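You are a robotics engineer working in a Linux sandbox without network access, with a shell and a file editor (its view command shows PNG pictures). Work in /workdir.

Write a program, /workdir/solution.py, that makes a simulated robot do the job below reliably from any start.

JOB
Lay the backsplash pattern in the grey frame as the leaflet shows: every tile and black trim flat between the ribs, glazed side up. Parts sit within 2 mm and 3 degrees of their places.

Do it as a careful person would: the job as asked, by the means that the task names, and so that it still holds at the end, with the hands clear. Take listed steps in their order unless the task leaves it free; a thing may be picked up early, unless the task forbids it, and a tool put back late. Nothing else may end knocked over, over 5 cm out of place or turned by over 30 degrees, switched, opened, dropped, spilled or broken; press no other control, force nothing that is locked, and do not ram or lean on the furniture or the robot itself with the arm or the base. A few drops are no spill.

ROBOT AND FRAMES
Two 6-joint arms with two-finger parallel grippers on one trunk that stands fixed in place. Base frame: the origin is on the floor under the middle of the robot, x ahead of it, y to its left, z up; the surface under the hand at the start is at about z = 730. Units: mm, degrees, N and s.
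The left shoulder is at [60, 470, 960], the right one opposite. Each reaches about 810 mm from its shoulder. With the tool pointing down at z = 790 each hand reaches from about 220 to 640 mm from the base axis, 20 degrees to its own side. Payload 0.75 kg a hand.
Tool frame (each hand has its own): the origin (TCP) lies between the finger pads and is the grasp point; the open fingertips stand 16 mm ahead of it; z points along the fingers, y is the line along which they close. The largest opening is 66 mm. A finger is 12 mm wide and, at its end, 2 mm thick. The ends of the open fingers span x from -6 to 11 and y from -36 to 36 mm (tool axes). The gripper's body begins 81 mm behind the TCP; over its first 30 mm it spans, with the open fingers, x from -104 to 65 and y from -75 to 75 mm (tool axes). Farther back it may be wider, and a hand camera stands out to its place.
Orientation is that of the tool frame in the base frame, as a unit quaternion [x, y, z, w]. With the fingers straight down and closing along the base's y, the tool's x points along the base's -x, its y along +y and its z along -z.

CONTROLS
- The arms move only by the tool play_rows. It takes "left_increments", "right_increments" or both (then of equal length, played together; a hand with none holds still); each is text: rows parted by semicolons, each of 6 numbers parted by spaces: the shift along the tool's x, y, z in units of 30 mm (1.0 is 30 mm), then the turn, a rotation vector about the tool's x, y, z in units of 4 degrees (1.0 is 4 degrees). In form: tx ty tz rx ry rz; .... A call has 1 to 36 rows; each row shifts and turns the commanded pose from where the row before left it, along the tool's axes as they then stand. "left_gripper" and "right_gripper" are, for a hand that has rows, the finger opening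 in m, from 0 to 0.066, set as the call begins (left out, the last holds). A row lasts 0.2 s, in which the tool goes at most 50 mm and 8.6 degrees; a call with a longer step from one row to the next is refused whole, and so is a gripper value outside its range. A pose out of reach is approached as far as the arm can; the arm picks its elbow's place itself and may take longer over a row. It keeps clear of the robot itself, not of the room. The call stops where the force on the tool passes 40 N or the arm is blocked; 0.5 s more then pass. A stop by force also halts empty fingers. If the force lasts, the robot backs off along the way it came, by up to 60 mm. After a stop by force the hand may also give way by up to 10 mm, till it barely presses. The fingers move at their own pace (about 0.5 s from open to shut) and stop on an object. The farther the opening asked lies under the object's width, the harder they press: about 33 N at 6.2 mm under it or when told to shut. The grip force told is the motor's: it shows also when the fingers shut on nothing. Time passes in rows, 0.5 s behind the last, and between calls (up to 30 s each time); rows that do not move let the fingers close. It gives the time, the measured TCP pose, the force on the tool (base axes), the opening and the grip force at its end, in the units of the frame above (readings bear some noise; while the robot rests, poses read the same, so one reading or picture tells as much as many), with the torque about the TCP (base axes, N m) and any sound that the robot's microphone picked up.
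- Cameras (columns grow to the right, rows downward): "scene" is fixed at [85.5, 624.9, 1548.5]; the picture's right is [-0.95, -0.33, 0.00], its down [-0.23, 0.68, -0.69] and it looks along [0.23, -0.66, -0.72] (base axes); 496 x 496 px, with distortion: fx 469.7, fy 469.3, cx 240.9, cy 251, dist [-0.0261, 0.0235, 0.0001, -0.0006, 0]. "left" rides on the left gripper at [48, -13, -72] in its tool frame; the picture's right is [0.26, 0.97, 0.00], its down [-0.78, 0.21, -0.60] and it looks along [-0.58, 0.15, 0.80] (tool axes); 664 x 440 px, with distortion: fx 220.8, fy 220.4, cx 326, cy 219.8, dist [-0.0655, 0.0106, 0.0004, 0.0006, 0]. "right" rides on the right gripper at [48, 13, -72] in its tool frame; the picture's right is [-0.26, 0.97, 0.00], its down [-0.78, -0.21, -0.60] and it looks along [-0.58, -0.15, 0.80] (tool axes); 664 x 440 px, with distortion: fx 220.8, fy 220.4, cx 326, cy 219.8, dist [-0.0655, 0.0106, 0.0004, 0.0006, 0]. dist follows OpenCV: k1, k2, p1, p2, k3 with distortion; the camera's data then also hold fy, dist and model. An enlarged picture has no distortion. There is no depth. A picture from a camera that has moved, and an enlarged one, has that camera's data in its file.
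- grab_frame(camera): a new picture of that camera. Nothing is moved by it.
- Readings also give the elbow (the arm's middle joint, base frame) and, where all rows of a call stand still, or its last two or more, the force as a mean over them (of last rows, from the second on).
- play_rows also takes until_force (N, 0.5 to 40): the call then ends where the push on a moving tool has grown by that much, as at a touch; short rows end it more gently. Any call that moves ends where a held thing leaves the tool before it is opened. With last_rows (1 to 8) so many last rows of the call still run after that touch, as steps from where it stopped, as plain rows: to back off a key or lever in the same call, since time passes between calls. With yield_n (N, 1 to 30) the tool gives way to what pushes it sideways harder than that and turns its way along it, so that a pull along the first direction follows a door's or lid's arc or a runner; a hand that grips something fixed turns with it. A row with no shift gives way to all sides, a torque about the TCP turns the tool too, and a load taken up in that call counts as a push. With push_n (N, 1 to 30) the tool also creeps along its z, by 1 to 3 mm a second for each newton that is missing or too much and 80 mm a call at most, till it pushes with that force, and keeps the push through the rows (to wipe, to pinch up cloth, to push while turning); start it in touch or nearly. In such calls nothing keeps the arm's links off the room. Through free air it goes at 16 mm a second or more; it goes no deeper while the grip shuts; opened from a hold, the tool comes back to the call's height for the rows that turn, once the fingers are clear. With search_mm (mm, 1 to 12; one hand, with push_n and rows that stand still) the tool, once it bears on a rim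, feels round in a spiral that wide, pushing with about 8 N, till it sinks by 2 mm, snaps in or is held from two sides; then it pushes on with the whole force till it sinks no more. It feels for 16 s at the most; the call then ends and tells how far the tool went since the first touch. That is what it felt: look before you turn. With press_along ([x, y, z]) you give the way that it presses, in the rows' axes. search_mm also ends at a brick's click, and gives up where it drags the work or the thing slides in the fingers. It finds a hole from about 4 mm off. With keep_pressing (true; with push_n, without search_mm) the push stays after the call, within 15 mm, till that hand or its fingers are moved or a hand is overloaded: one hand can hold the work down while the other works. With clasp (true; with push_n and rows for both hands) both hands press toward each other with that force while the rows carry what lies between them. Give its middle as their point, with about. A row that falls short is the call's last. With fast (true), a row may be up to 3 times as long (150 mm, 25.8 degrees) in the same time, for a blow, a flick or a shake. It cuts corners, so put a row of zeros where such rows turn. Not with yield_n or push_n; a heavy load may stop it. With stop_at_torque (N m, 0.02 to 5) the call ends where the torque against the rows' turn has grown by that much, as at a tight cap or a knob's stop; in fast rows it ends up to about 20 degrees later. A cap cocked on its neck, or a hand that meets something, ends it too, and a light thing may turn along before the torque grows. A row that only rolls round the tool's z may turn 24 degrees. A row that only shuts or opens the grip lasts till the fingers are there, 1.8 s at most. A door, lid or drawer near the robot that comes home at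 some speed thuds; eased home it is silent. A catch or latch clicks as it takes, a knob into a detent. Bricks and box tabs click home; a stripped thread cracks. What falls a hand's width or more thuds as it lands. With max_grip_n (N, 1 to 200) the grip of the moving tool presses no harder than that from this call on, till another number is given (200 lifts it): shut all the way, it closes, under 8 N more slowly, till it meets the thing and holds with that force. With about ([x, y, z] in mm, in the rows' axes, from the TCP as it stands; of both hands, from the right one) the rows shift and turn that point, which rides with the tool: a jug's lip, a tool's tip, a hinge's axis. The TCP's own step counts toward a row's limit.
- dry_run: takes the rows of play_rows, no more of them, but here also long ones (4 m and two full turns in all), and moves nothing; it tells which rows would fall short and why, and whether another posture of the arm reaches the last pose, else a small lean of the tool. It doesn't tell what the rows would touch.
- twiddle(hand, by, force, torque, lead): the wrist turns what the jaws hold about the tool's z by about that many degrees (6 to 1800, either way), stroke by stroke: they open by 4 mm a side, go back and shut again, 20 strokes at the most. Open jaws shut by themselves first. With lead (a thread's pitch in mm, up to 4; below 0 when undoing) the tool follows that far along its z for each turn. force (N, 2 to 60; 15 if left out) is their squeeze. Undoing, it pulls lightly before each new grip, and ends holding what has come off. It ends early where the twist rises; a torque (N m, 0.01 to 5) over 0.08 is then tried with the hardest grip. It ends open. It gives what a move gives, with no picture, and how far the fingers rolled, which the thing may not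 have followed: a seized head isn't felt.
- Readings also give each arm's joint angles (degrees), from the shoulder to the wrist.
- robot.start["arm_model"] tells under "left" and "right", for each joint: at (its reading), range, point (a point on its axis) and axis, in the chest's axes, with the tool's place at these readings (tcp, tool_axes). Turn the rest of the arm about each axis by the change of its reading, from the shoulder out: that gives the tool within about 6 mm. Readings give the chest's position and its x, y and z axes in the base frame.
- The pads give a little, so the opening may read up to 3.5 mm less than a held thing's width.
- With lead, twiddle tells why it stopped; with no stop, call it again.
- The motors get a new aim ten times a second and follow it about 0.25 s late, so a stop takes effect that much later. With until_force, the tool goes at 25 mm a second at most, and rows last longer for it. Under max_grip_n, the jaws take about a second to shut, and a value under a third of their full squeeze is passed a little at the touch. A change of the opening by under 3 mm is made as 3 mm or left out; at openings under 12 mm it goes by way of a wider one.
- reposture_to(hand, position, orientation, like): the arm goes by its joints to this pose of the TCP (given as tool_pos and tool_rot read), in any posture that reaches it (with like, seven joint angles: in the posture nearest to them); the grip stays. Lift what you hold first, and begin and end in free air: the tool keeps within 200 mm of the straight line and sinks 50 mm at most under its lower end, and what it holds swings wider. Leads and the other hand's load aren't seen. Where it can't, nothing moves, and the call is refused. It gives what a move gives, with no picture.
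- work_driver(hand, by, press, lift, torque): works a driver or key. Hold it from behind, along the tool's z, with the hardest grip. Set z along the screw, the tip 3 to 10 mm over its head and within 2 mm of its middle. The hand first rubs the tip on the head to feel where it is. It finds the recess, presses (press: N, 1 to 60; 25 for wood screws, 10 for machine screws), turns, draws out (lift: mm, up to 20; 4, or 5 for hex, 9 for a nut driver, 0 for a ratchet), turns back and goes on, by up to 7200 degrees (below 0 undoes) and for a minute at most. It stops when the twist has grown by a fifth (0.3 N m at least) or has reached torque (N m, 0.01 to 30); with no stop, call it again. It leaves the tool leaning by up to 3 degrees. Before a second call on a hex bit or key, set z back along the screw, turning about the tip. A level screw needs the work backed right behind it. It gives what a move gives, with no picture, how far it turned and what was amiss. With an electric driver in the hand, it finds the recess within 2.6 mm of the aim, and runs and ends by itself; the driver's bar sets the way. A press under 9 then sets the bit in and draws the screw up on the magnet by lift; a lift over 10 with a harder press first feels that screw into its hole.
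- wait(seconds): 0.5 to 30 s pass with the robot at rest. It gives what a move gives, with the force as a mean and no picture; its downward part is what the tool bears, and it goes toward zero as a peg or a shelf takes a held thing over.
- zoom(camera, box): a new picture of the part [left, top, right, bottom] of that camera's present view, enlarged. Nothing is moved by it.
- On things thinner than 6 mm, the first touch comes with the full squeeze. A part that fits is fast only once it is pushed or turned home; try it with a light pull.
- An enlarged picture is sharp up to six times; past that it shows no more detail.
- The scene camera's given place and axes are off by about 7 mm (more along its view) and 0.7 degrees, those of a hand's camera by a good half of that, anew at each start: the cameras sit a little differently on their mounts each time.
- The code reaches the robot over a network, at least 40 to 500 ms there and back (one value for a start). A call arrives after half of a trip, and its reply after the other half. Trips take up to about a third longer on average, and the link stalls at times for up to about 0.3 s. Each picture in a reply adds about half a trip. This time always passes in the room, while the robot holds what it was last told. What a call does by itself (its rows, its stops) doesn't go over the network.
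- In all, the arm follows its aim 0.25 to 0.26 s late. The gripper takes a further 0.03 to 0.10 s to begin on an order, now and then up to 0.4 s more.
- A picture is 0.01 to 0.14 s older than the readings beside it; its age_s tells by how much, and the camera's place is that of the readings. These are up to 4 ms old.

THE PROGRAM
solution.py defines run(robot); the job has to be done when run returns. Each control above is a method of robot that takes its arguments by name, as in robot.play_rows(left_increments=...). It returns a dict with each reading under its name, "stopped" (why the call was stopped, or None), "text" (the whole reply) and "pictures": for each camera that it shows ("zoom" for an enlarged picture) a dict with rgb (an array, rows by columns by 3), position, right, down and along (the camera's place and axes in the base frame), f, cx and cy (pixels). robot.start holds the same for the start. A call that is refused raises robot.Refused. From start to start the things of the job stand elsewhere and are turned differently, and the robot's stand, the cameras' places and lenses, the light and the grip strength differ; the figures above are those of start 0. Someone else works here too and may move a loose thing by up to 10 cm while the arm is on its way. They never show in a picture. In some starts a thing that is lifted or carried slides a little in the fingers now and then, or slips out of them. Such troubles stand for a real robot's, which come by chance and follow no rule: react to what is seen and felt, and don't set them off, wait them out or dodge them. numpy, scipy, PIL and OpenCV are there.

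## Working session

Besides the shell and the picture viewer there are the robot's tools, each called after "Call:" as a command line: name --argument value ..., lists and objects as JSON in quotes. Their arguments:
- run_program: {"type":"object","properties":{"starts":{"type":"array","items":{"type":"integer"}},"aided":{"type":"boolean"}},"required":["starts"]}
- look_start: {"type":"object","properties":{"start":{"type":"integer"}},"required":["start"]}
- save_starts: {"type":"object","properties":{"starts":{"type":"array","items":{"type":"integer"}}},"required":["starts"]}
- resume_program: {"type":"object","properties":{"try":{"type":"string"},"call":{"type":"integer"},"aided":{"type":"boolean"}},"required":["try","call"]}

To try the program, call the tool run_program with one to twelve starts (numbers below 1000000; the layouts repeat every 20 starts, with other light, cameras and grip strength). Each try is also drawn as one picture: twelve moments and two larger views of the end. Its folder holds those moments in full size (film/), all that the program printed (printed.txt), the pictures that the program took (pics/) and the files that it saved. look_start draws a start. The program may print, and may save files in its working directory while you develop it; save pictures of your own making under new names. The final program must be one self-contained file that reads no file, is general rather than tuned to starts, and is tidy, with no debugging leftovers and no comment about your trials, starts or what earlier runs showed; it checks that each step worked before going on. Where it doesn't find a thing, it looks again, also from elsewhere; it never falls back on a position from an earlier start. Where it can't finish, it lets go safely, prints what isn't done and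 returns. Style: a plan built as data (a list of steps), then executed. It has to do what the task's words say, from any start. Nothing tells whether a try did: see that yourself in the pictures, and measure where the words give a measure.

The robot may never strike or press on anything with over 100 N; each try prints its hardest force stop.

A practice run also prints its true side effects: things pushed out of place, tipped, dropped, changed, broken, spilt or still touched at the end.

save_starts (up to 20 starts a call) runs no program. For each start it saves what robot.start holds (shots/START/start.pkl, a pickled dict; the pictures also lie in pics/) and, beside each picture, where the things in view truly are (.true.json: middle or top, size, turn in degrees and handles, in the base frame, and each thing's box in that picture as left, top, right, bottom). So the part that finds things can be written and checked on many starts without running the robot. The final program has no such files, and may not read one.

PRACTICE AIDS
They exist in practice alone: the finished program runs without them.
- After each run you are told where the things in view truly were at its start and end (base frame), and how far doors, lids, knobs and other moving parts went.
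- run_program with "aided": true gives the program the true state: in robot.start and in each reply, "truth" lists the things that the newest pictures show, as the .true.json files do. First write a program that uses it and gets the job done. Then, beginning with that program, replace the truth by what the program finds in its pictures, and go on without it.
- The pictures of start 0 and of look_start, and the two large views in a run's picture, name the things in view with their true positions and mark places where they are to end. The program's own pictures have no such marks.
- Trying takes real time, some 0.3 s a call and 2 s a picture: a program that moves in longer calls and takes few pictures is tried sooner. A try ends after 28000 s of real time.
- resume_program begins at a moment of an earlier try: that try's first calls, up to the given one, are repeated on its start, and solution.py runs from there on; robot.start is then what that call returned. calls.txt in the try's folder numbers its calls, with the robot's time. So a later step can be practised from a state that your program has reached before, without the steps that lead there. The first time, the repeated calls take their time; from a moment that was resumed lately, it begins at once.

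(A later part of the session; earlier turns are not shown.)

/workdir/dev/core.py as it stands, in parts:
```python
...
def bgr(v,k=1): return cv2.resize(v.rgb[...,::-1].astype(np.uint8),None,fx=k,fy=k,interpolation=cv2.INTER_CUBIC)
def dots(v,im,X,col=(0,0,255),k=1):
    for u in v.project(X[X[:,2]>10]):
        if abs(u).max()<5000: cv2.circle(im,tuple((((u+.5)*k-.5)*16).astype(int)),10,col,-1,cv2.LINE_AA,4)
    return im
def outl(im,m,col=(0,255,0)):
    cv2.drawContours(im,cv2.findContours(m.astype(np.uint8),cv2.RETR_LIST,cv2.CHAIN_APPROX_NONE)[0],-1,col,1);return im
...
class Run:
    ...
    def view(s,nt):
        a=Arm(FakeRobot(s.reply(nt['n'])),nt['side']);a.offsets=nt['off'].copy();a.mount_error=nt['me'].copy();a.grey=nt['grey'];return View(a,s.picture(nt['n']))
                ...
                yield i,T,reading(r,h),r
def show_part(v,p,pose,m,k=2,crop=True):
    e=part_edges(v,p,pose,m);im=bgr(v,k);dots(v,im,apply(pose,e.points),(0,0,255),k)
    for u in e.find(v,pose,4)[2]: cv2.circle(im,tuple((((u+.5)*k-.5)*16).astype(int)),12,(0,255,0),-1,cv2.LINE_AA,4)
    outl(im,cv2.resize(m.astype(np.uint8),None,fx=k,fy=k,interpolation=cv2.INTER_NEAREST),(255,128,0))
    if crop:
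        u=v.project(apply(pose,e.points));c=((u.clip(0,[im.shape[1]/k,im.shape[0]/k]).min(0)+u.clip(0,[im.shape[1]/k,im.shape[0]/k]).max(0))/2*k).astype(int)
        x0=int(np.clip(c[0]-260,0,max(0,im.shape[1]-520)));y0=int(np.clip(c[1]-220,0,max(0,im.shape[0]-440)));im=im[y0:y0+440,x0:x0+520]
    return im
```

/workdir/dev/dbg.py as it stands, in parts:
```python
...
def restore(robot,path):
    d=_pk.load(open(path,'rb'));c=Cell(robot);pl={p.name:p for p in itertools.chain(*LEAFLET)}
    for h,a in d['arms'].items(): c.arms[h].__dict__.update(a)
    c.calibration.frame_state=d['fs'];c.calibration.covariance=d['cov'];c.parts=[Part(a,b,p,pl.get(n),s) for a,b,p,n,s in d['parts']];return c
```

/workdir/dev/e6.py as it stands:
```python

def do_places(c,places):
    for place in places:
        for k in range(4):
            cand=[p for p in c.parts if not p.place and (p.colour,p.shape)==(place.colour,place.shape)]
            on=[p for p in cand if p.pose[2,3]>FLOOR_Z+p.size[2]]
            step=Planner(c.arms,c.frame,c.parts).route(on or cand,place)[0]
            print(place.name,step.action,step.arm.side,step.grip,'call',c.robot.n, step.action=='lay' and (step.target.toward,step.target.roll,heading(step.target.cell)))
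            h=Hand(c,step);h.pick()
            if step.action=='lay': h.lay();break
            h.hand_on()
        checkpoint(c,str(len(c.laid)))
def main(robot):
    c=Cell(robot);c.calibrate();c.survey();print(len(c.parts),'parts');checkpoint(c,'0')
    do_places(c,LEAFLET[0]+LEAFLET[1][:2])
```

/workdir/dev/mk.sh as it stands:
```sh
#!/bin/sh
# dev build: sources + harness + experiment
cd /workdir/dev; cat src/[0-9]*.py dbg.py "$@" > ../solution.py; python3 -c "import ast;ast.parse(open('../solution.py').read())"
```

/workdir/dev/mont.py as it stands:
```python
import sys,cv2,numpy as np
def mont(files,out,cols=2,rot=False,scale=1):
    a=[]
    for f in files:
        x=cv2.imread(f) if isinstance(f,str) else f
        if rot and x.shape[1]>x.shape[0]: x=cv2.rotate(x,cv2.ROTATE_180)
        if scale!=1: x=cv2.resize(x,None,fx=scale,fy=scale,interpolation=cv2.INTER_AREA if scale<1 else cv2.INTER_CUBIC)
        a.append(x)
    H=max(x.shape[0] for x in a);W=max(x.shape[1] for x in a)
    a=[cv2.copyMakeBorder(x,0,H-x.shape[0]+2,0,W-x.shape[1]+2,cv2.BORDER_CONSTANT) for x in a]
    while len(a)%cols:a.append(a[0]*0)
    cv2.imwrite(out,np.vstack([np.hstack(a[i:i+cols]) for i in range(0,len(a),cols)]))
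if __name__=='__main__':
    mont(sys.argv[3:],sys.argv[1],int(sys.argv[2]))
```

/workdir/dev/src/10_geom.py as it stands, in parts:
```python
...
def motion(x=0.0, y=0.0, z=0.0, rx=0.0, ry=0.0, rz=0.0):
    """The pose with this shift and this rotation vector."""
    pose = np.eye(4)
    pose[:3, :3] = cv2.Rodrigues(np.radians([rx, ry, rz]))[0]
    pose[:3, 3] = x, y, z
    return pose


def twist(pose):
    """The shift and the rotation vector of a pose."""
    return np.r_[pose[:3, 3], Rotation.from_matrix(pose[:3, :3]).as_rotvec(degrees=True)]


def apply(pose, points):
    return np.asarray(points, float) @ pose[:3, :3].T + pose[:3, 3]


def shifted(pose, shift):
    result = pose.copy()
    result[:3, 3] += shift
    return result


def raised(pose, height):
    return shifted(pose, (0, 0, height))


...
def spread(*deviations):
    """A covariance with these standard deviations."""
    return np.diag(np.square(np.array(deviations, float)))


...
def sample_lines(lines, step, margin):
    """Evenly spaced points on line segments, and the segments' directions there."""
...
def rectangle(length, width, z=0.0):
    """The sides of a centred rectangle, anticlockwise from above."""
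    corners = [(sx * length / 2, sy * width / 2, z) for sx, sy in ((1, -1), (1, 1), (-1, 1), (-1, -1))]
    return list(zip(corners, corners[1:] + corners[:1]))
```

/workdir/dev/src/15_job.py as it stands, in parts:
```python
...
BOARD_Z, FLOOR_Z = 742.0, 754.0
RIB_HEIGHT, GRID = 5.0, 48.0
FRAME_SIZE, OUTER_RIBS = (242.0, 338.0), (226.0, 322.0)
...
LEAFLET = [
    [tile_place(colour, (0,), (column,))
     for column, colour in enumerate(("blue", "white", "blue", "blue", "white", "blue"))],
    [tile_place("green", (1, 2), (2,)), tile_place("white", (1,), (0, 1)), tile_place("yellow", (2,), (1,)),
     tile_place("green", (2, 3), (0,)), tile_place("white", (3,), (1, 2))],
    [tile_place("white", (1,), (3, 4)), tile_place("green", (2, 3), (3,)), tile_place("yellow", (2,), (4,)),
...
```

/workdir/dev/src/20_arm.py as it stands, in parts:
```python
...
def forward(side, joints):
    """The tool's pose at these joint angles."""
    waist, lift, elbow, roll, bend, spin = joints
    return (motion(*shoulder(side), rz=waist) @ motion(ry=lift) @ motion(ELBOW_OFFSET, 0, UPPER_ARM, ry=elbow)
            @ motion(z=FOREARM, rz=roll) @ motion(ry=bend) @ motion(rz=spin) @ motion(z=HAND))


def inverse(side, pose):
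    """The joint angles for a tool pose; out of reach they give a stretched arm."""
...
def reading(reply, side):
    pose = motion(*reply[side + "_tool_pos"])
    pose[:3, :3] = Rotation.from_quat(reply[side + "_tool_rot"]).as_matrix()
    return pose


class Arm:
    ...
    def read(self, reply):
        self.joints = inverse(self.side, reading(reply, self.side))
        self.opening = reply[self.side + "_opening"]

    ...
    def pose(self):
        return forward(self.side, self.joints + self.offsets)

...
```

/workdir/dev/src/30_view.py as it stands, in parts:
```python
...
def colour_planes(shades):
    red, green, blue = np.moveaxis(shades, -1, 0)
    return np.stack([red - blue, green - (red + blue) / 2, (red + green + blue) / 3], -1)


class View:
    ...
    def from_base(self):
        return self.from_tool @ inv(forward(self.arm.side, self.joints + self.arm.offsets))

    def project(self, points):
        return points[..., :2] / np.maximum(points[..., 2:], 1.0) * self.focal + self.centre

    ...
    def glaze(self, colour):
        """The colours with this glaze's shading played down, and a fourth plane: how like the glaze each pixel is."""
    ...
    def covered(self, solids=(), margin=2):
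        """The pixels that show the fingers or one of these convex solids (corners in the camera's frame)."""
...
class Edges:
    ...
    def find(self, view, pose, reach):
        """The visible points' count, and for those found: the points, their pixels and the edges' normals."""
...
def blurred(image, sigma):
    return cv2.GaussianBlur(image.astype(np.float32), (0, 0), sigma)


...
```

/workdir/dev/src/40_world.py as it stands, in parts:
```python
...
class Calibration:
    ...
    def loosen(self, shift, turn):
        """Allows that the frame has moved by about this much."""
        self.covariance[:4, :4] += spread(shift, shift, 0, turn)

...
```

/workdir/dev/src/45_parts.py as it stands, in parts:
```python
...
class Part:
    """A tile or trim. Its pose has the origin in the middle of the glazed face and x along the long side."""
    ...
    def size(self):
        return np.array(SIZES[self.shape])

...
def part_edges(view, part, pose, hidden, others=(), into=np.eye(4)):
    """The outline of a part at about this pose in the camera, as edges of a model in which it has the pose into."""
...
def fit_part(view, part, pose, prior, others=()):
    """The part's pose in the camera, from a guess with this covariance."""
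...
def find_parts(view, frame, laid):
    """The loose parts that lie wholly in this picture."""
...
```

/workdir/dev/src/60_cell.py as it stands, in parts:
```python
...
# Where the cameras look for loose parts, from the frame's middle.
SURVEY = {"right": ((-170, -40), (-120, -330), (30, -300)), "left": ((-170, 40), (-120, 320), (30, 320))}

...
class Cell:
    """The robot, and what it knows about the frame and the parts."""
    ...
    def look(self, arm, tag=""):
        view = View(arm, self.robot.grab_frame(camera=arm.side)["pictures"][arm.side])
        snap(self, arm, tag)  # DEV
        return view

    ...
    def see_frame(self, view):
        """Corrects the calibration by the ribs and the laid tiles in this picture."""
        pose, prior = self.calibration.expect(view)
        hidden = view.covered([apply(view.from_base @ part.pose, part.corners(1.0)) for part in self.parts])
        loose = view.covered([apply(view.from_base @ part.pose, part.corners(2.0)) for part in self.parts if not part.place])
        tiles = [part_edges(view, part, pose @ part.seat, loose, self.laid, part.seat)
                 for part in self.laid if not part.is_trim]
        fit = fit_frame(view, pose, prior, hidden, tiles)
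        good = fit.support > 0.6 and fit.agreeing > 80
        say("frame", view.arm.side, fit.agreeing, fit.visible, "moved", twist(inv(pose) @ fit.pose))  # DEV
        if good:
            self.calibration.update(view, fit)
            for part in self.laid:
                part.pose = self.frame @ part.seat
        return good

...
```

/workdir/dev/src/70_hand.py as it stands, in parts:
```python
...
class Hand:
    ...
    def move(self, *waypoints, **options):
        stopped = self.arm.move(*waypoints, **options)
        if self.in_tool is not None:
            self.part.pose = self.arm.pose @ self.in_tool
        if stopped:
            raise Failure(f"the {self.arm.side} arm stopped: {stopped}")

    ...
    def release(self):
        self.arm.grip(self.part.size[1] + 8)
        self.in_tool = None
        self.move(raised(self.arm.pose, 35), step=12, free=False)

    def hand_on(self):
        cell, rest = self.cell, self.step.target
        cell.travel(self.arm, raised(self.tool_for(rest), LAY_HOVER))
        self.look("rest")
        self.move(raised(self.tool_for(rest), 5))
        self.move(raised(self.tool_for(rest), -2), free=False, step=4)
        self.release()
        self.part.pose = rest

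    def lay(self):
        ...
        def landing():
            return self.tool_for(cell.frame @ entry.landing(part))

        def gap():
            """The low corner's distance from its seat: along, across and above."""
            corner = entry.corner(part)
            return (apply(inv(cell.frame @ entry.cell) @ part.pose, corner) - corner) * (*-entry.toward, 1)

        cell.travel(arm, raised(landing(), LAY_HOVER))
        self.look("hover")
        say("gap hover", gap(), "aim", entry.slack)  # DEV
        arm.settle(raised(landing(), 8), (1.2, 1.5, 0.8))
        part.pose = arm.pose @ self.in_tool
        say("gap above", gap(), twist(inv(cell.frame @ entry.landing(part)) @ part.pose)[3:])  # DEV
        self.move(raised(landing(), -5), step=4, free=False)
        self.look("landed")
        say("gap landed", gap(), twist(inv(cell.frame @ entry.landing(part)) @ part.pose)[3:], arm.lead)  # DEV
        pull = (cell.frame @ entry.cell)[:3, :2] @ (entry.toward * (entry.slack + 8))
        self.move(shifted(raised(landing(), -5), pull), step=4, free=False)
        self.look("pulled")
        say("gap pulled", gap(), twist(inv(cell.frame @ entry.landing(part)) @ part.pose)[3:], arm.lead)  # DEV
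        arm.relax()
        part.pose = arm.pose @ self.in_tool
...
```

```bash
cd /workdir/dev; cat > q2.py <<'E'
from core import *
r=Run(10)
for i,(n,kw,x,_) in enumerate(r.log[4:47]):
    j=np.array(x['left_joint angles'])[[0,1,3,4,5,6]]*(-1,1,1,-1,1,-1);q=inverse('left',reading(x,'left'))
    print(n[:4],j,q-j,twist(inv(forward('left',j))@reading(x,'left')),x['left_elbow'],x['right_tool_rot'])
print(r.log[5][2]['text'])
E
python3 q2.py
```

```text
play [-37.8  50.6  56.2  -0.   74.3 -37.6] [-0.01 -0.01  0.11  0.06 -0.14  0.01] [-0.07  0.12  0.43 -0.02 -0.07  0.03] [272.8, 305.2, 1104.0] [0.0, 1.0, -0.001, -0.012]
play [-37.8  51.1  55.9   0.3  74.9 -37.6] [-0.01  0.   -0.04  0.03 -0.03 -0.08] [-0.19 -0.2  -0.16  0.02 -0.07 -0.05] [274.0, 303.8, 1101.9] [0.0, 1.0, -0.001, -0.012]
play [-37.8  51.1  55.9   0.4  74.9 -37.6] [-0.01 -0.   -0.    0.1  -0.07 -0.11] [-0.39  0.04 -0.06 -0.02 -0.12 -0.08] [274.0, 303.8, 1101.9] [0.0, 1.0, -0.001, -0.012]
play [-37.7  51.1  56.4   0.7  74.9 -37.6] [-0.02 -0.05  0.14  0.03 -0.21  0.02] [-0.08 -0.17  0.21  0.05 -0.12  0.05] [274.0, 303.8, 1101.9] [0.0, 1.0, -0.001, -0.012]
play [-37.5  51.4  56.5   0.8  75.2 -37.4] [ 0.01 -0.03  0.04 -0.04 -0.1   0.04] [-0.15 -0.17 -0.09  0.09 -0.05  0.02] [275.0, 305.1, 1101.0] [0.0, 1.0, -0.001, -0.012]
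play [-37.5  51.4  56.8   1.2  75.2 -37.4] [ 0.    0.01  0.12 -0.04 -0.08  0.03] [ 0.33  0.09  0.73 -0.    0.06  0.02] [276.1, 305.0, 1100.1] [0.0, 1.0, -0.001, -0.012]
play [-37.3  51.7  56.8   1.2  75.5 -37.2] [-0.01 -0.01  0.06 -0.03 -0.02  0.02] [ 0.23 -0.03  0.14  0.01  0.03  0.02] [277.0, 305.0, 1099.1] [0.0, 1.0, -0.001, -0.012]
play [-37.2  52.   56.9   1.2  75.7 -37.1] [ 0.04 -0.   -0.02  0.04 -0.08 -0.07] [-0.61  0.21 -0.14  0.03 -0.1  -0.1 ] [278.2, 305.0, 1097.9] [0.0, 1.0, -0.001, -0.012]
play [-37.1  52.3  57.3   1.5  75.6 -37. ] [-0.06  0.03 -0.11  0.11  0.06 -0.05] [-0.08 -0.3  -0.24 -0.08 -0.08  0.03] [278.0, 305.1, 1096.0] [0.0, 1.0, -0.001, -0.012]
play [-37.1  52.3  57.3   1.5  75.8 -37. ] [-0.04  0.16 -0.28  0.06  0.16 -0.02] [-0.25 -0.45  0.11 -0.07 -0.01  0.03] [278.0, 305.1, 1096.0] [0.0, 1.0, -0.001, -0.012]
play [-37.1  52.3  56.4   1.3  76.1 -37. ] [-0.01 -0.01  0.15 -0.01 -0.11 -0.13] [ 0.31  0.04  0.63 -0.01  0.02 -0.12] [278.0, 305.1, 1096.0] [0.0, 1.0, -0.001, -0.012]
play [-37.1  52.3  56.5   1.1  75.8 -37. ] [-0.08  0.04 -0.05  0.07  0.   -0.05] [ 0.14 -0.47  0.12 -0.06 -0.06  0.04] [278.0, 305.1, 1096.0] [0.001, 1.0, -0.001, -0.012]
play [-37.3  52.3  56.5   1.1  75.3 -37.2] [-0.01  0.07 -0.11 -0.01  0.06 -0.08] [-0.11 -0.19  0.09 -0.    0.01 -0.07] [278.1, 304.1, 1096.1] [0.001, 1.0, -0.001, -0.012]
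play [-37.4  52.3  56.2   1.1  75.2 -37.3] [-0.07 -0.02  0.1   0.01 -0.08 -0.03] [ 0.51 -0.4   0.3  -0.01 -0.01  0.04] [277.1, 304.1, 1095.9] [0.001, 1.0, -0.001, -0.012]
play [-37.5  52.3  56.    0.7  75.  -37.6] [ 0.01  0.    0.03  0.09 -0.   -0.12] [-0.11  0.39  0.2  -0.09 -0.03 -0.1 ] [277.0, 302.9, 1096.0] [0.001, 1.0, -0.001, -0.012]
play [-37.6  52.3  56.    0.5  74.7 -37.7] [ 0.02 -0.17  0.32  0.06 -0.27 -0.04] [-0.07  0.43 -0.06  0.04 -0.13 -0.05] [277.0, 302.9, 1096.0] [0.001, 1.0, -0.001, -0.012]
play [-37.7  52.2  56.    0.4  74.7 -37.7] [-0.05  0.02  0.1  -0.02 -0.13 -0.16] [ 0.43 -0.41  0.68  0.02  0.   -0.11] [276.0, 303.1, 1097.0] [0.001, 1.0, -0.001, -0.012]
play [-37.9  51.6  56.1   0.3  74.4 -38.3] [-0.01  0.1  -0.14  0.13  0.01 -0.08] [-0.54  0.01  0.29 -0.08 -0.1  -0.03] [274.9, 303.2, 1100.1] [0.001, 1.0, -0.001, -0.012]
play [-37.9  51.6  56.    0.2  74.6 -38.3] [-0.03 -0.05  0.17 -0.01 -0.13 -0.03] [ 0.41 -0.14  0.32  0.02 -0.01 -0.  ] [274.9, 303.2, 1100.1] [0.001, 1.0, -0.001, -0.011]
play [-38.   51.   56.1  -0.   74.  -38.3] [ 0.02  0.06 -0.04 -0.03  0.03 -0.02] [-0.02  0.08  0.34 -0.01  0.05 -0.04] [273.1, 303.1, 1101.9] [0.001, 1.0, -0.001, -0.011]
play [-38.1  51.   55.5  -0.4  74.3 -38.4] [-0.   -0.    0.09  0.07 -0.12 -0.07] [-0.11  0.2   0.44 -0.04 -0.06 -0.05] [273.1, 303.1, 1101.9] [0.001, 1.0, -0.001, -0.011]
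play [-38.3  50.7  55.6  -0.3  74.  -38.5] [ 0.06  0.    0.04 -0.02 -0.15  0.01] [-0.59  0.26  0.23  0.08 -0.07 -0.06] [271.9, 302.9, 1104.1] [0.001, 1.0, -0.001, -0.011]
play [-38.3  50.6  55.5  -0.3  73.8 -38.5] [-0.03 -0.01  0.08  0.04 -0.03 -0.22] [ 0.34  0.05  0.31 -0.06  0.01 -0.18] [271.9, 302.9, 1104.1] [0.001, 1.0, -0.001, -0.011]
play [-38.5  50.1  55.5  -0.5  73.2 -39.1] [ 0.08 -0.02  0.06 -0.06 -0.    0.04] [-0.23  0.64  0.12  0.02  0.06 -0.06] [270.1, 303.0, 1106.9] [0.001, 1.0, -0.001, -0.011]
play [-38.5  50.1  55.   -0.8  73.4 -39.1] [-0.03 -0.   -0.06  0.04  0.09 -0.03] [ 0.12 -0.1  -0.31 -0.05 -0.    0.02] [270.1, 303.0, 1106.9] [0.001, 1.0, -0.001, -0.011]
play [-38.7  50.   54.5  -0.8  73.5 -39.2] [-0.02 -0.02  0.06  0.07 -0.09 -0.13] [-0.03 -0.03  0.15 -0.02 -0.08 -0.09] [269.1, 302.0, 1106.9] [0.001, 1.0, -0.001, -0.011]
play [-38.7  50.   54.4  -1.1  73.5 -39.5] [ 0.   -0.07  0.1   0.02 -0.1  -0.06] [-0.08  0.04 -0.22  0.03 -0.07 -0.05] [269.1, 302.0, 1106.9] [0.001, 1.0, -0.001, -0.011]
play [-38.7  49.7  54.7  -1.   73.2 -39.5] [-0.02 -0.1   0.14  0.05 -0.15  0.01] [-0.06 -0.06 -0.28  0.03 -0.12  0.04] [269.0, 302.8, 1109.0] [0.001, 1.0, -0.001, -0.011]
play [-38.7  49.7  54.7  -1.   73.4 -39.1] [-0.05 -0.08  0.03  0.16 -0.03 -0.23] [-0.11 -0.1  -0.61 -0.07 -0.16 -0.13] [269.0, 302.8, 1109.0] [0.001, 1.0, -0.001, -0.011]
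play [-38.7  49.6  55.1  -0.8  73.3 -39.1] [-0.02 -0.03  0.09  0.07 -0.11 -0.1 ] [-0.04  0.06  0.2  -0.02 -0.07 -0.07] [267.9, 303.0, 1109.1] [0.001, 1.0, -0.001, -0.011]
play [-38.6  49.6  55.   -0.7  73.9 -39.1] [-0.06  0.13 -0.08  0.04  0.06 -0.07] [ 0.34 -0.25  0.85 -0.09  0.06 -0.  ] [269.0, 302.9, 1109.1] [0.001, 1.0, -0.001, -0.011]
play [-38.6  49.6  55.   -0.4  73.9 -39. ] [-0.01  0.01  0.08  0.07 -0.03 -0.09] [ 0.15  0.35  0.53 -0.1   0.01 -0.07] [269.0, 302.9, 1109.1] [0.001, 1.0, -0.001, -0.011]
play [-38.4  49.6  55.   -0.3  74.4 -38.9] [-0.02  0.08 -0.01  0.02 -0.01 -0.02] [ 0.12 -0.02  0.7  -0.05  0.03  0.01] [269.0, 304.0, 1109.1] [0.001, 1.0, -0.001, -0.011]
play [-38.3  49.6  55.3  -0.2  74.3 -38.8] [ 0.06  0.07 -0.04 -0.06 -0.01  0.06] [-0.33  0.26  0.47  0.04  0.05 -0.02] [270.0, 304.8, 1108.9] [0.001, 1.0, -0.001, -0.011]
play [-38.3  50.   55.4  -0.   74.4 -38.4] [ 0.03 -0.12  0.12  0.13 -0.14 -0.13] [-0.58  0.45 -0.55 -0.01 -0.19 -0.13] [269.9, 304.2, 1107.0] [0.001, 1.0, -0.001, -0.011]
play [-38.1  50.5  55.3   0.1  75.  -38.3] [-0.01 -0.15  0.22 -0.02 -0.22 -0.06] [ 0.05 -0.16 -0.39  0.11 -0.11 -0.06] [272.1, 304.0, 1105.1] [0.001, 1.0, -0.001, -0.01]
play [-38.1  50.5  55.4   0.1  74.9 -38.3] [ 0.02 -0.09  0.04 -0.02 -0.11 -0.03] [-0.36 -0.14 -0.7   0.11 -0.11 -0.06] [272.1, 304.0, 1105.1] [0.001, 1.0, -0.001, -0.01]
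play [-38.1  50.5  56.1   0.4  74.7 -38.3] [ 0.03 -0.12  0.14  0.07 -0.23 -0.02] [-0.61  0.16 -0.48  0.08 -0.21 -0.03] [272.1, 304.0, 1105.1] [0.001, 1.0, -0.001, -0.01]
play [-37.7  50.7  56.1   0.4  74.9 -38. ] [ 0.01 -0.02  0.09 -0.02 -0.18 -0.02] [-0.2  -0.13  0.21  0.09 -0.07 -0.04] [274.2, 305.0, 1104.0] [0.001, 1.0, -0.001, -0.01]
wait [-37.7  50.8  56.1   0.4  74.9 -38. ] [ 0.02  0.    0.03 -0.   -0.08 -0.02] [-0.2   0.02  0.15  0.03 -0.04 -0.04] [274.2, 305.0, 1104.0] [0.001, 1.0, -0.001, -0.01]
wait [-37.7  50.8  56.2   0.4  74.9 -38. ] [ 0.   -0.    0.12  0.09 -0.19 -0.06] [-0.31  0.2   0.56 -0.02 -0.12 -0.04] [274.1, 305.0, 1103.1] [0.001, 1.0, -0.001, -0.01]
play [-36.4  53.1  58.8   2.4  76.1 -36. ] [ 0.01 -0.02  0.06  0.11 -0.04 -0.01] [-0.18  0.46  0.15 -0.09 -0.06  0.  ] [282.1, 307.0, 1092.8] [0.001, 1.0, -0.001, -0.01]
play [-36.5  53.8  58.8   3.5  77.4 -35.1] [ 0.02  0.03 -0.01  0.01  0.04 -0.03] [ 0.01  0.22  0.25 -0.04  0.04 -0.05] [282.9, 305.0, 1088.8] [0.001, 1.0, -0.001, -0.01]
time_s: 8.2
left_tool_pos: [496.3, 132.8, 814.9]
left_tool_rot: [0.002, 1.0, 0.012, -0.011]
left_ft_force: [-9.9, 6.7, 1.1]
left_wrist_torque: [-0.16, -0.12, 0.01]
left_opening: 66.0
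left_finger_force: 0.1
left_joint angles: [37.8, 51.1, 0.0, 55.9, -0.3, 74.9, 37.6]
left_elbow: [274.0, 303.8, 1101.9]
right_tool_pos: [338.6, -439.3, 925.0]
right_tool_rot: [0.0, 1.0, -0.001, -0.012]
right_ft_force: [5.7, -0.2, 0.0]
right_wrist_torque: [0.0, 0.14, -0.01]
right_opening: 66.0
right_finger_force: 0.1
right_joint angles: [6.2, -7.5, 0.0, 125.3, 0.1, 63.6, 6.2]
right_elbow: [79.9, -468.0, 1265.0]
left joints allow a turn about the tool's z of: [210.0, -130.0]
chest position: [-0.0, 0.0, 959.9]
chest axes: [[1.0, 0.0, 0.0], [0.0, 1.0, 0.0], [0.0, 0.0, 1.0]]
```

```bash
cd /workdir/dev; cat > q3.py <<'E'
from core import *
r=Run(10)
def jac(q):
    T=forward('left',q);J=[]
    for k in range(6):
        d=np.zeros(6);d[k]=.01;U=forward('left',q+d);J.append(np.r_[(U-T)[:3,3]/1000,np.radians(twist(U@inv(T))[3:])]/np.radians(.01))
    return np.array(J)
T=None
for i,(n,kw,x,_) in enumerate(r.log[:45]):
    if n=='reposture_to' and kw['hand']=='left':
        T=motion(*kw['position']);T[:3,:3]=Rotation.from_quat(kw['orientation']).as_matrix()
    if n=='play_rows':
        for row in kw['left_increments'].split(';'): T=T@motion(*np.array(row.split(),float)*[30,30,30,4,4,4])
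    if i<3: continue
    j=np.array(x['left_joint angles'])[[0,1,3,4,5,6]]*(-1,1,1,-1,1,-1)
    tau=jac(j)@np.r_[x['left_ft_force'],x['left_wrist_torque']]
    print(n[:4],'lead',inverse('left',T)-j,'tau',tau,'pos',x['left_tool_pos'],T[:3,3].round(1),round(x['time_s']-r.log[i-1][2]['time_s'],1))
E
python3 q3.py
```

```text
play lead [-0.04 -0.63 -1.    0.4   0.58 -0.44] tau [-0.25  1.64  3.06 -0.13  2.01  0.  ] pos [496.1, 131.7, 817.0] [500.2 129.7 828.1] 3.0
play lead [-0.04 -0.73 -0.6   0.4   0.38 -0.44] tau [-0.34  1.    2.78 -0.19  2.03 -0.03] pos [497.0, 131.2, 817.6] [500.2 129.7 828.1] 0.8
play lead [ 0.06 -0.98 -0.15  0.25 -0.07 -0.29] tau [-0.4   0.93  2.93 -0.21  2.2  -0.01] pos [496.3, 132.8, 814.9] [499.6 132.  825. ] 0.8
play lead [ 0.16 -0.73 -0.    0.3   0.08 -0.14] tau [-0.28 -1.13 -0.46 -0.19  0.08 -0.02] pos [496.7, 133.3, 814.8] [499.1 134.3 821.8] 0.8
play lead [ 0.16 -0.48 -0.35  0.15  0.23  0.01] tau [-0.16 -1.72 -1.14 -0.11 -0.18 -0.02] pos [495.6, 136.2, 812.1] [498.5 136.6 818.7] 0.8
play lead [ 0.06 -0.53 -0.3   0.2   0.08 -0.04] tau [-0.27 -0.53 -0.48 -0.19 -0.14 -0.05] pos [495.2, 139.4, 809.1] [497.9 138.9 815.6] 1.0
play lead [ 0.16 -0.28 -0.45 -0.05  0.23  0.11] tau [ 0.13 -1.33 -0.57  0.01  0.09  0.03] pos [494.3, 141.7, 806.9] [497.2 141.3 812.5] 1.1
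play lead [ 0.06 -0.33 -0.3   0.1   0.08  0.06] tau [-0.11 -0.11  0.56 -0.04  0.48  0.01] pos [494.1, 144.2, 804.7] [496.6 143.6 809.4] 0.8
play lead [ 0.06 -0.38 -0.25  0.25  0.03  0.11] tau [-0.29 -1.18 -0.71 -0.08 -0.13  0.03] pos [493.9, 146.4, 801.7] [495.9 146.  806.4] 0.8
play lead [ 0.06 -0.43 -0.5   0.1   0.28  0.16] tau [-0.   -0.09  1.15 -0.08  1.01  0.01] pos [492.5, 149.0, 797.1] [495.2 148.3 803.4] 0.8
play lead [-0.04 -0.68 -0.65 -0.05 -0.07  0.01] tau [0.21 1.32 2.6  0.08 1.71 0.01] pos [492.1, 149.3, 796.8] [495.9 146.  806.4] 0.8
play lead [-0.14 -0.93  0.1   0.   -0.52 -0.14] tau [-0.28  0.34  1.62 -0.07  1.38 -0.01] pos [494.0, 147.1, 800.6] [496.6 143.6 809.4] 0.8
play lead [-0.24 -1.18 -0.15  0.05 -0.37 -0.29] tau [-0.21  0.13  0.48  0.01  0.47  0.03] pos [494.2, 145.7, 800.5] [497.2 141.3 812.5] 0.8
play lead [-0.14 -1.43 -0.3  -0.1  -0.02 -0.24] tau [ 0.51  0.02 -1.08  0.22 -0.92  0.  ] pos [494.7, 143.4, 800.4] [497.9 138.9 815.6] 0.8
play lead [-0.14 -1.68 -0.15 -0.25 -0.07 -0.29] tau [ 0.34 -1.15 -2.8   0.21 -1.98  0.04] pos [495.0, 141.3, 801.6] [498.5 136.6 818.7] 0.8
play lead [-0.14 -1.93 -0.1   0.   -0.02 -0.14] tau [-0.73  0.04 -1.69 -0.19 -1.54  0.04] pos [495.6, 139.2, 802.6] [499.1 134.3 821.8] 0.8
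play lead [-0.14 -2.18 -0.25  0.05  0.13 -0.19] tau [-0.22 -0.6  -2.87 -0.02 -2.34  0.03] pos [495.4, 137.3, 802.8] [499.6 132.  825. ] 0.8
play lead [-0.14 -2.33 -0.4   0.   -0.02 -0.34] tau [-0.4   1.08 -1.32 -0.07 -1.8   0.06] pos [494.3, 135.3, 803.0] [500.2 129.7 828.1] 0.9
play lead [-0.04 -1.98 -0.65 -0.05  0.13  0.11] tau [ 0.38 -0.83 -3.55  0.21 -2.84  0.03] pos [495.6, 132.6, 808.6] [500.7 127.4 831.3] 0.8
play lead [-0.14 -2.23 -0.7  -0.1  -0.22 -0.04] tau [ 0.19  1.79  0.32  0.12 -0.67  0.04] pos [494.3, 132.3, 809.1] [501.2 125.2 834.5] 0.8
play lead [-0.14 -1.88 -0.95 -0.05  0.23 -0.19] tau [-0.    0.02 -2.63  0.09 -2.4   0.04] pos [496.2, 129.3, 814.3] [501.7 122.9 837.7] 0.8
play lead [-0.14 -2.13 -0.5   0.2  -0.22 -0.24] tau [-0.38  0.49 -0.93 -0.04 -1.02  0.03] pos [496.4, 126.4, 817.2] [502.2 120.6 841. ] 0.8
play lead [-0.04 -2.08 -0.75 -0.05 -0.07 -0.29] tau [ 0.35  0.23 -2.12  0.14 -2.04  0.02] pos [496.9, 124.4, 819.8] [502.6 118.4 844.3] 0.8
play lead [-0.14 -2.23 -0.81 -0.2  -0.02 -0.44] tau [ 0.09  1.01 -1.29  0.05 -1.6  -0.  ] pos [497.1, 123.3, 821.2] [503.  116.2 847.6] 0.8
play lead [-0.04 -1.98 -0.96 -0.15  0.43  0.01] tau [ 0.21 -0.33 -2.83  0.09 -2.42  0.02] pos [498.6, 119.8, 826.3] [503.5 113.9 850.9] 0.8
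play lead [-0.14 -2.23 -0.61  0.    0.08 -0.14] tau [-0.18  0.49 -2.    0.02 -2.06  0.02] pos [499.0, 117.2, 829.3] [503.8 111.7 854.2] 0.8
play lead [-0.04 -2.38 -0.26 -0.15 -0.17 -0.19] tau [-0.1   0.41 -1.4  -0.09 -1.46 -0.03] pos [499.7, 114.3, 832.4] [504.2 109.5 857.6] 0.8
play lead [-0.14 -2.63 -0.31  0.   -0.32 -0.04] tau [ 0.05  1.29 -0.49  0.09 -1.13  0.03] pos [499.5, 113.3, 833.3] [504.5 107.3 860.9] 0.8
play lead [-0.04 -2.08 -0.46  0.05  0.13  0.11] tau [ 0.    0.47 -1.91 -0.07 -2.07 -0.01] pos [499.9, 113.3, 834.8] [504.2 109.5 857.6] 0.9
play lead [ 0.06 -1.83 -0.31  0.2   0.08 -0.14] tau [ 0.22  0.98  0.31  0.07 -0.21 -0.03] pos [499.4, 113.7, 835.1] [503.8 111.7 854.2] 0.8
play lead [ 0.16 -1.48 -0.56  0.15  0.33  0.01] tau [-0.02 -0.81 -2.7  -0.05 -2.08 -0.01] pos [498.7, 115.2, 833.2] [503.5 113.9 850.9] 0.8
play lead [ 0.16 -1.23 -0.31  0.2  -0.12  0.16] tau [-0.08  0.41 -0.06 -0.03 -0.33 -0.02] pos [497.9, 116.9, 833.0] [503.  116.2 847.6] 0.8
play lead [ 0.26 -0.98 -0.16  0.05  0.03  0.21] tau [-0.28  0.08 -0.34 -0.11 -0.43 -0.02] pos [498.7, 118.3, 833.3] [502.6 118.4 844.3] 0.8
play lead [ 0.16 -0.73 -0.01  0.1  -0.32  0.26] tau [-0.01 -0.18  0.61 -0.06  0.59 -0.04] pos [498.8, 120.8, 833.1] [502.2 120.6 841. ] 0.9
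play lead [ 0.16 -0.48 -0.16  0.15 -0.07  0.31] tau [-0.27 -1.34 -0.92 -0.16 -0.15 -0.01] pos [499.2, 122.8, 831.8] [501.7 122.9 837.7] 0.7
play lead [ 0.26 -0.63 -0.11  0.1  -0.02  0.06] tau [ 0.28  0.02  1.01  0.03  0.86 -0.03] pos [498.5, 124.6, 828.4] [501.2 125.2 834.5] 0.9
play lead [ 0.16 -0.88  0.14  0.15 -0.47  0.11] tau [ 0.06  0.93  2.77  0.03  2.08 -0.01] pos [497.1, 127.5, 823.9] [500.7 127.4 831.3] 0.8
play lead [ 0.26 -0.63  0.19  0.3  -0.22  0.26] tau [ 0.18 -1.19 -0.47  0.02  0.18 -0.03] pos [497.4, 127.6, 823.7] [500.2 129.7 828.1] 0.8
play lead [ 0.36 -0.38 -0.36  0.15  0.13  0.41] tau [-0.26 -1.59 -1.07 -0.14 -0.12  0.03] pos [496.1, 130.4, 820.0] [499.6 132.  825. ] 0.8
play lead [ 0.06 -0.33 -0.21  0.3   0.08  0.26] tau [-0.3  -0.67 -0.2  -0.07  0.1   0.01] pos [497.1, 133.9, 817.4] [499.1 134.3 821.8] 0.8
wait lead [ 0.06 -0.43 -0.21  0.3   0.08  0.26] tau [-0.28 -1.33 -0.37 -0.1   0.26 -0.  ] pos [496.9, 134.2, 816.5] [499.1 134.3 821.8] 3.6
wait lead [ 0.06 -0.43 -0.31  0.3   0.08  0.26] tau [ 0.11 -0.94 -0.26  0.04  0.19 -0.03] pos [496.6, 134.7, 815.6] [499.1 134.3 821.8] 3.6
```

```bash
cd /workdir/dev; python3 - <<'E'
s=open('core.py').read()
s=s[:s.index('def show_part')]+'''def show_part(v,p,pose,m=None,k=2,crop=True,others=()):
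    m=v.covered() if m is None else m
    e=part_edges(v,p,pose,m,others);im=bgr(v,k);dots(v,im,apply(pose,e.points),(0,0,255),k)
    for u in e.find(v,pose,4)[2]: cv2.circle(im,tuple((((u+.5)*k-.5)*16).astype(int)),12,(0,255,0),-1,cv2.LINE_AA,4)
    outl(im,cv2.resize(m.astype(np.uint8),None,fx=k,fy=k,interpolation=cv2.INTER_NEAREST),(255,128,0))
    if crop:
        u=v.project(apply(pose,e.points));c=((u.clip(0,[im.shape[1]/k,im.shape[0]/k]).min(0)+u.clip(0,[im.shape[1]/k,im.shape[0]/k]).max(0))/2*k).astype(int)
        x0=int(np.clip(c[0]-260,0,max(0,im.shape[1]-520)));y0=int(np.clip(c[1]-220,0,max(0,im.shape[0]-440)));im=im[y0:y0+440,x0:x0+520]
    return im
def say(*a): print('  ',*a)
PL={p.name:p for p in itertools.chain(*LEAFLET)}
def parts_of(nt): return [Part(a,b,p.copy(),PL.get(n),s) for a,b,p,n,s in nt['parts']]
def save(ims,cols=2,name='a',scale=1): mont(ims,f'/workdir/v/{name}.png',cols,scale=scale)
'''
open('core.py','w').write(s)
E
cat > q4.py <<'E'
from core import *
r=Run(int(sys.argv[1]));ims=[]
for nt in r.notes:
    if nt['tag']=='survey':
        v=r.view(nt);t=time.time();ps=find_parts(v,nt['frame'],[]);im=bgr(v)
        for p in ps: dots(v,im,apply(v.from_base@p.pose,sample_lines(rectangle(*p.size[:2]),4,0)[0]))
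        outl(im,v.covered());ims.append(im[:330]);print(nt['n'],len(ps),round(time.time()-t,1))
save(ims)
E
python3 q4.py 9
```

```text
17 5 0.9
19 8 1.0
21 4 0.6
24 6 1.1
26 6 0.8
28 3 0.6
```

View /workdir/v/a.png

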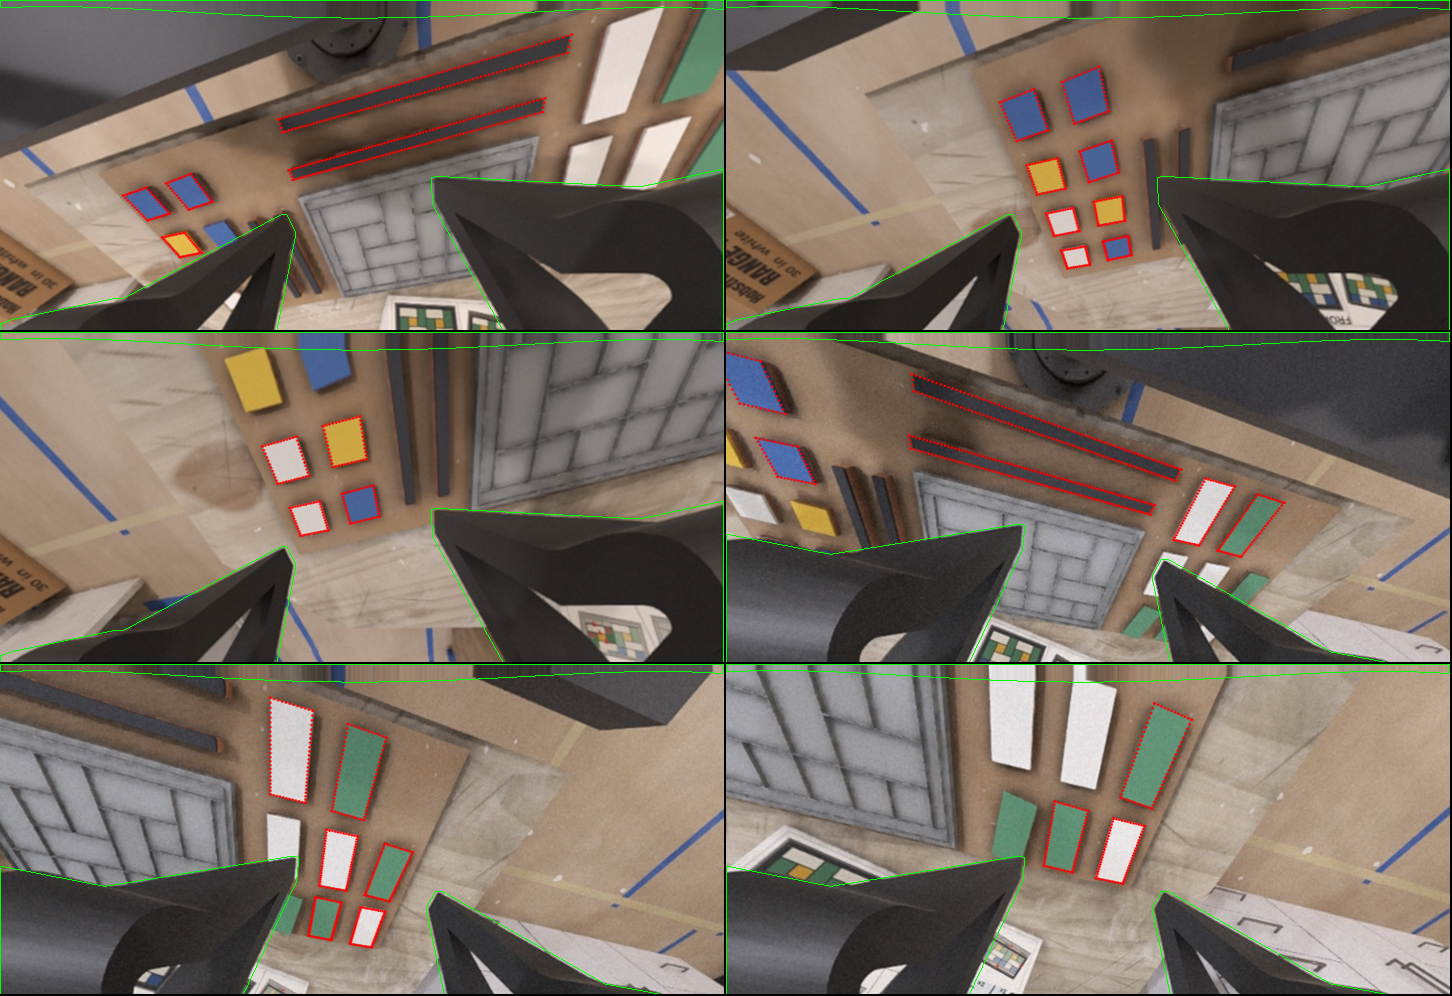

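```bash
cd /workdir/dev; cat > q5.py <<'E'
from core import *
r=Run(9);ims=[]
nt=[n for n in r.notes if n['n']==19][0];v=r.view(nt)
g=v.glaze('black')[...,3];ims.append(cv2.resize(np.dstack([g*255]*3).astype(np.uint8)[:250,300:600],None,fx=2,fy=2,interpolation=cv2.INTER_NEAREST))
ims.append(cv2.resize(bgr(v)[:250,300:600],None,fx=2,fy=2))
pl=colour_planes(blurred(v.shades,.8)-np.log(v.arm.grey+5));print(v.arm.grey,pl[150:240:10,428])
for nt in r.notes:
    if 96<nt['n']<103 and nt['tag'] in('hover','landed'):
        v=r.view(nt);p=[p for p in parts_of(nt) if p.colour=='white' and p.pose[2,3]>765][0];print(nt['n'],nt['tag'])
        f=fit_part(v,p,v.from_base@p.pose,spread(3,.7,2,1,3,1));print(f.agreeing,f.visible)
        ims.append(show_part(v,p,f.pose));g=v.glaze('white')[...,3];ims.append(np.dstack([g*255]*3).astype(np.uint8)[:440,100:620])
save(ims)
E
python3 q5.py
```

```text
[142.47 137.91 136.47] [[ 0.17 -0.01 -0.8 ]
 [ 0.09 -0.01 -0.82]
 [ 0.03 -0.03 -0.79]
 [-0.02 -0.02 -0.78]
 [-0.03 -0.02 -0.78]
 [-0.03 -0.03 -0.77]
 [-0.04 -0.03 -0.75]
 [-0.04 -0.03 -0.77]
 [-0.03 -0.02 -0.77]]
99 landed
46 62
```

View /workdir/v/a.png

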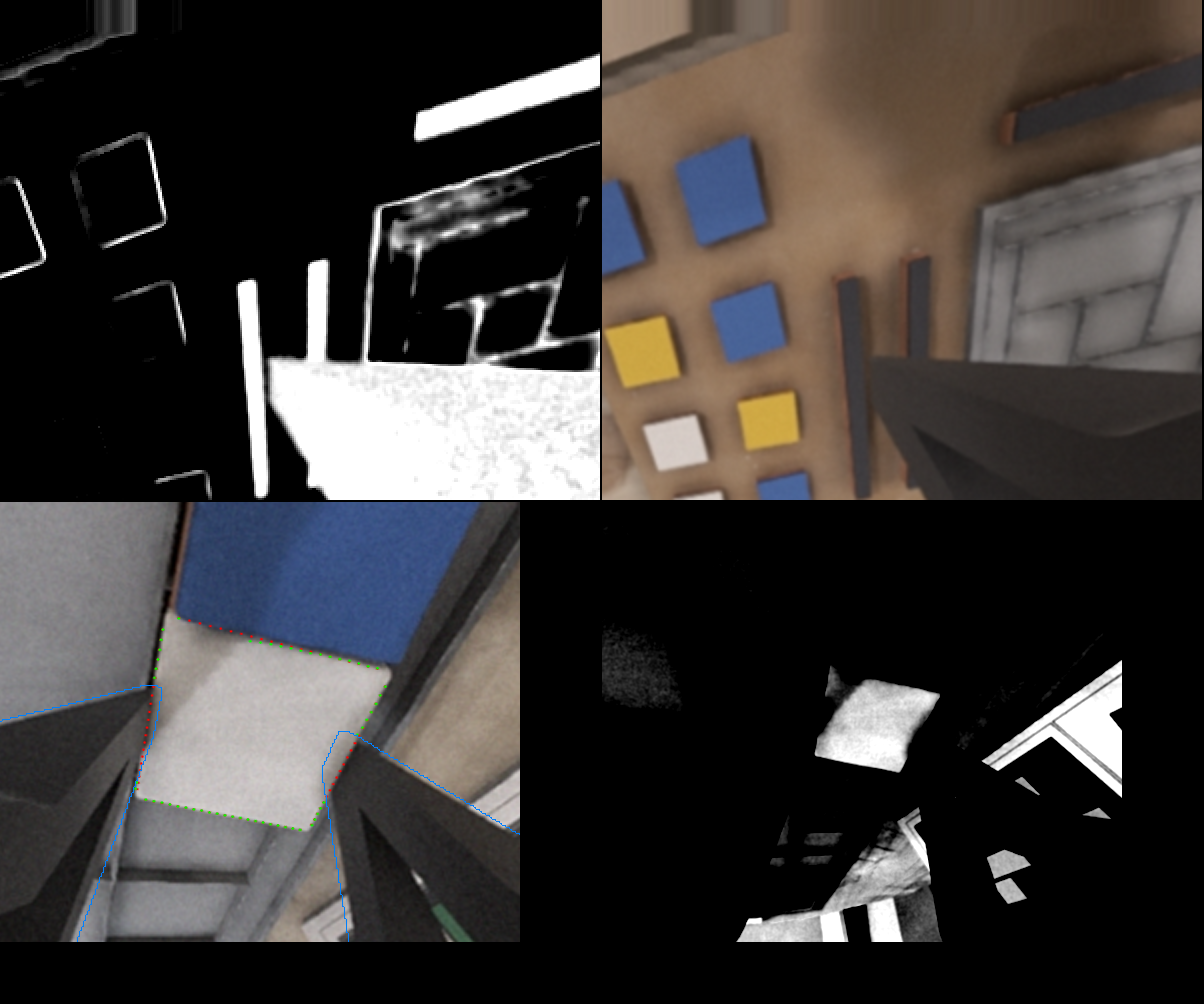

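```bash
cd /workdir/dev; python3 - <<'E'
p='src/70_hand.py';s=open(p).read()
a=s.index('        self.move(raised(landing(), -5), step=4, free=False)');b=s.index('        self.release()\n        part.pose = cell.frame @ entry.cell')
s=s[:a]+'''        self.move(raised(landing(), -1), step=4, free=False)
        self.look("landed")
        say("gap landed", gap(), twist(inv(cell.frame @ entry.landing(part)) @ part.pose)[3:], arm.lead)  # DEV
        axes = (cell.frame @ entry.cell)[:3, :3] * (*-entry.toward, 1)
        stop = np.r_[RIB_HEIGHT * np.tan(np.radians([entry.pitch, entry.roll])) - PLAY, 0.0]
        push = np.array([0.7, 0.7, 1.0])
        for _ in range(12):
            open_gaps = gap() > np.maximum(stop + 0.6, (0.4, 0.4, 1.2))
            if not open_gaps.any():
                self.look("seated")
                say("gap seated", gap())  # DEV
                if np.all(gap() < np.maximum(stop + 0.9, (0.7, 0.7, 1.5))):
                    break
            target = np.maximum(stop, gap() - 3) - push
            if gap()[2] > 2.5:
                target[:2] = np.maximum(gap()[:2], 1.0)
            self.move(shifted(landing(), axes @ (target - (*entry.slack, 0))), step=3, free=False)
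            push = np.minimum(push + 0.6 * (gap() > np.maximum(stop + 0.6, (0.4, 0.4, 1.2))), 4.0)
            say("gap", gap(), "aimed", target, twist(inv(cell.frame @ entry.landing(part)) @ part.pose)[3:], arm.lead)  # DEV
'''+s[b:]
open(p,'w').write(s)
p='src/15_job.py';s=open(p).read()
s=s.replace("RIB_HEIGHT, GRID = 5.0, 48.0","RIB_HEIGHT, GRID, PLAY = 5.0, 48.0, 1.25")
open(p,'w').write(s)
p='src/60_cell.py';s=open(p).read()
s=s.replace('''SURVEY = {"right": ((-170, -40), (-120, -330), (30, -300)), "left": ((-170, 40), (-120, 320), (30, 320))}''','''SURVEY = {"right": ((-170, -40), (-110, -340), (-60, -230)), "left": ((-170, 40), (-110, 340), (-30, 250))}''')
s=s.replace('''        if good:
            self.calibration.update''','''        if good:
            surprise = twist(inv(pose) @ fit.pose)[[0, 1, 5]]
            if np.any(np.abs(surprise) > 3 * np.sqrt(np.diag(prior)[[0, 1, 5]])):
                self.calibration.loosen(norm(surprise[:2]), abs(surprise[2]))
            self.calibration.update''')
open(p,'w').write(s)
s=open('dbg.py').read()
s=s.replace("d=_pk.load(open(path,'rb'));c=Cell(robot);","d=_pk.load(open(path,'rb'));robot.start=_pk.load(open('/workdir/shots/0/start.pkl','rb'));c=Cell(robot);")
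open('dbg.py','w').write(s)
s=open('e6.py').read()
open('do.py','w').write(s[:s.index('def main')])
E
cat > e8.py <<'E'
def main(robot):
    c=restore(robot,'/workdir/runs/009_start16/cp_0.pkl')
    do_places(c,LEAFLET[0]+LEAFLET[1][:2])
E
./mk.sh do.py e8.py
```

```text
(no output)
```

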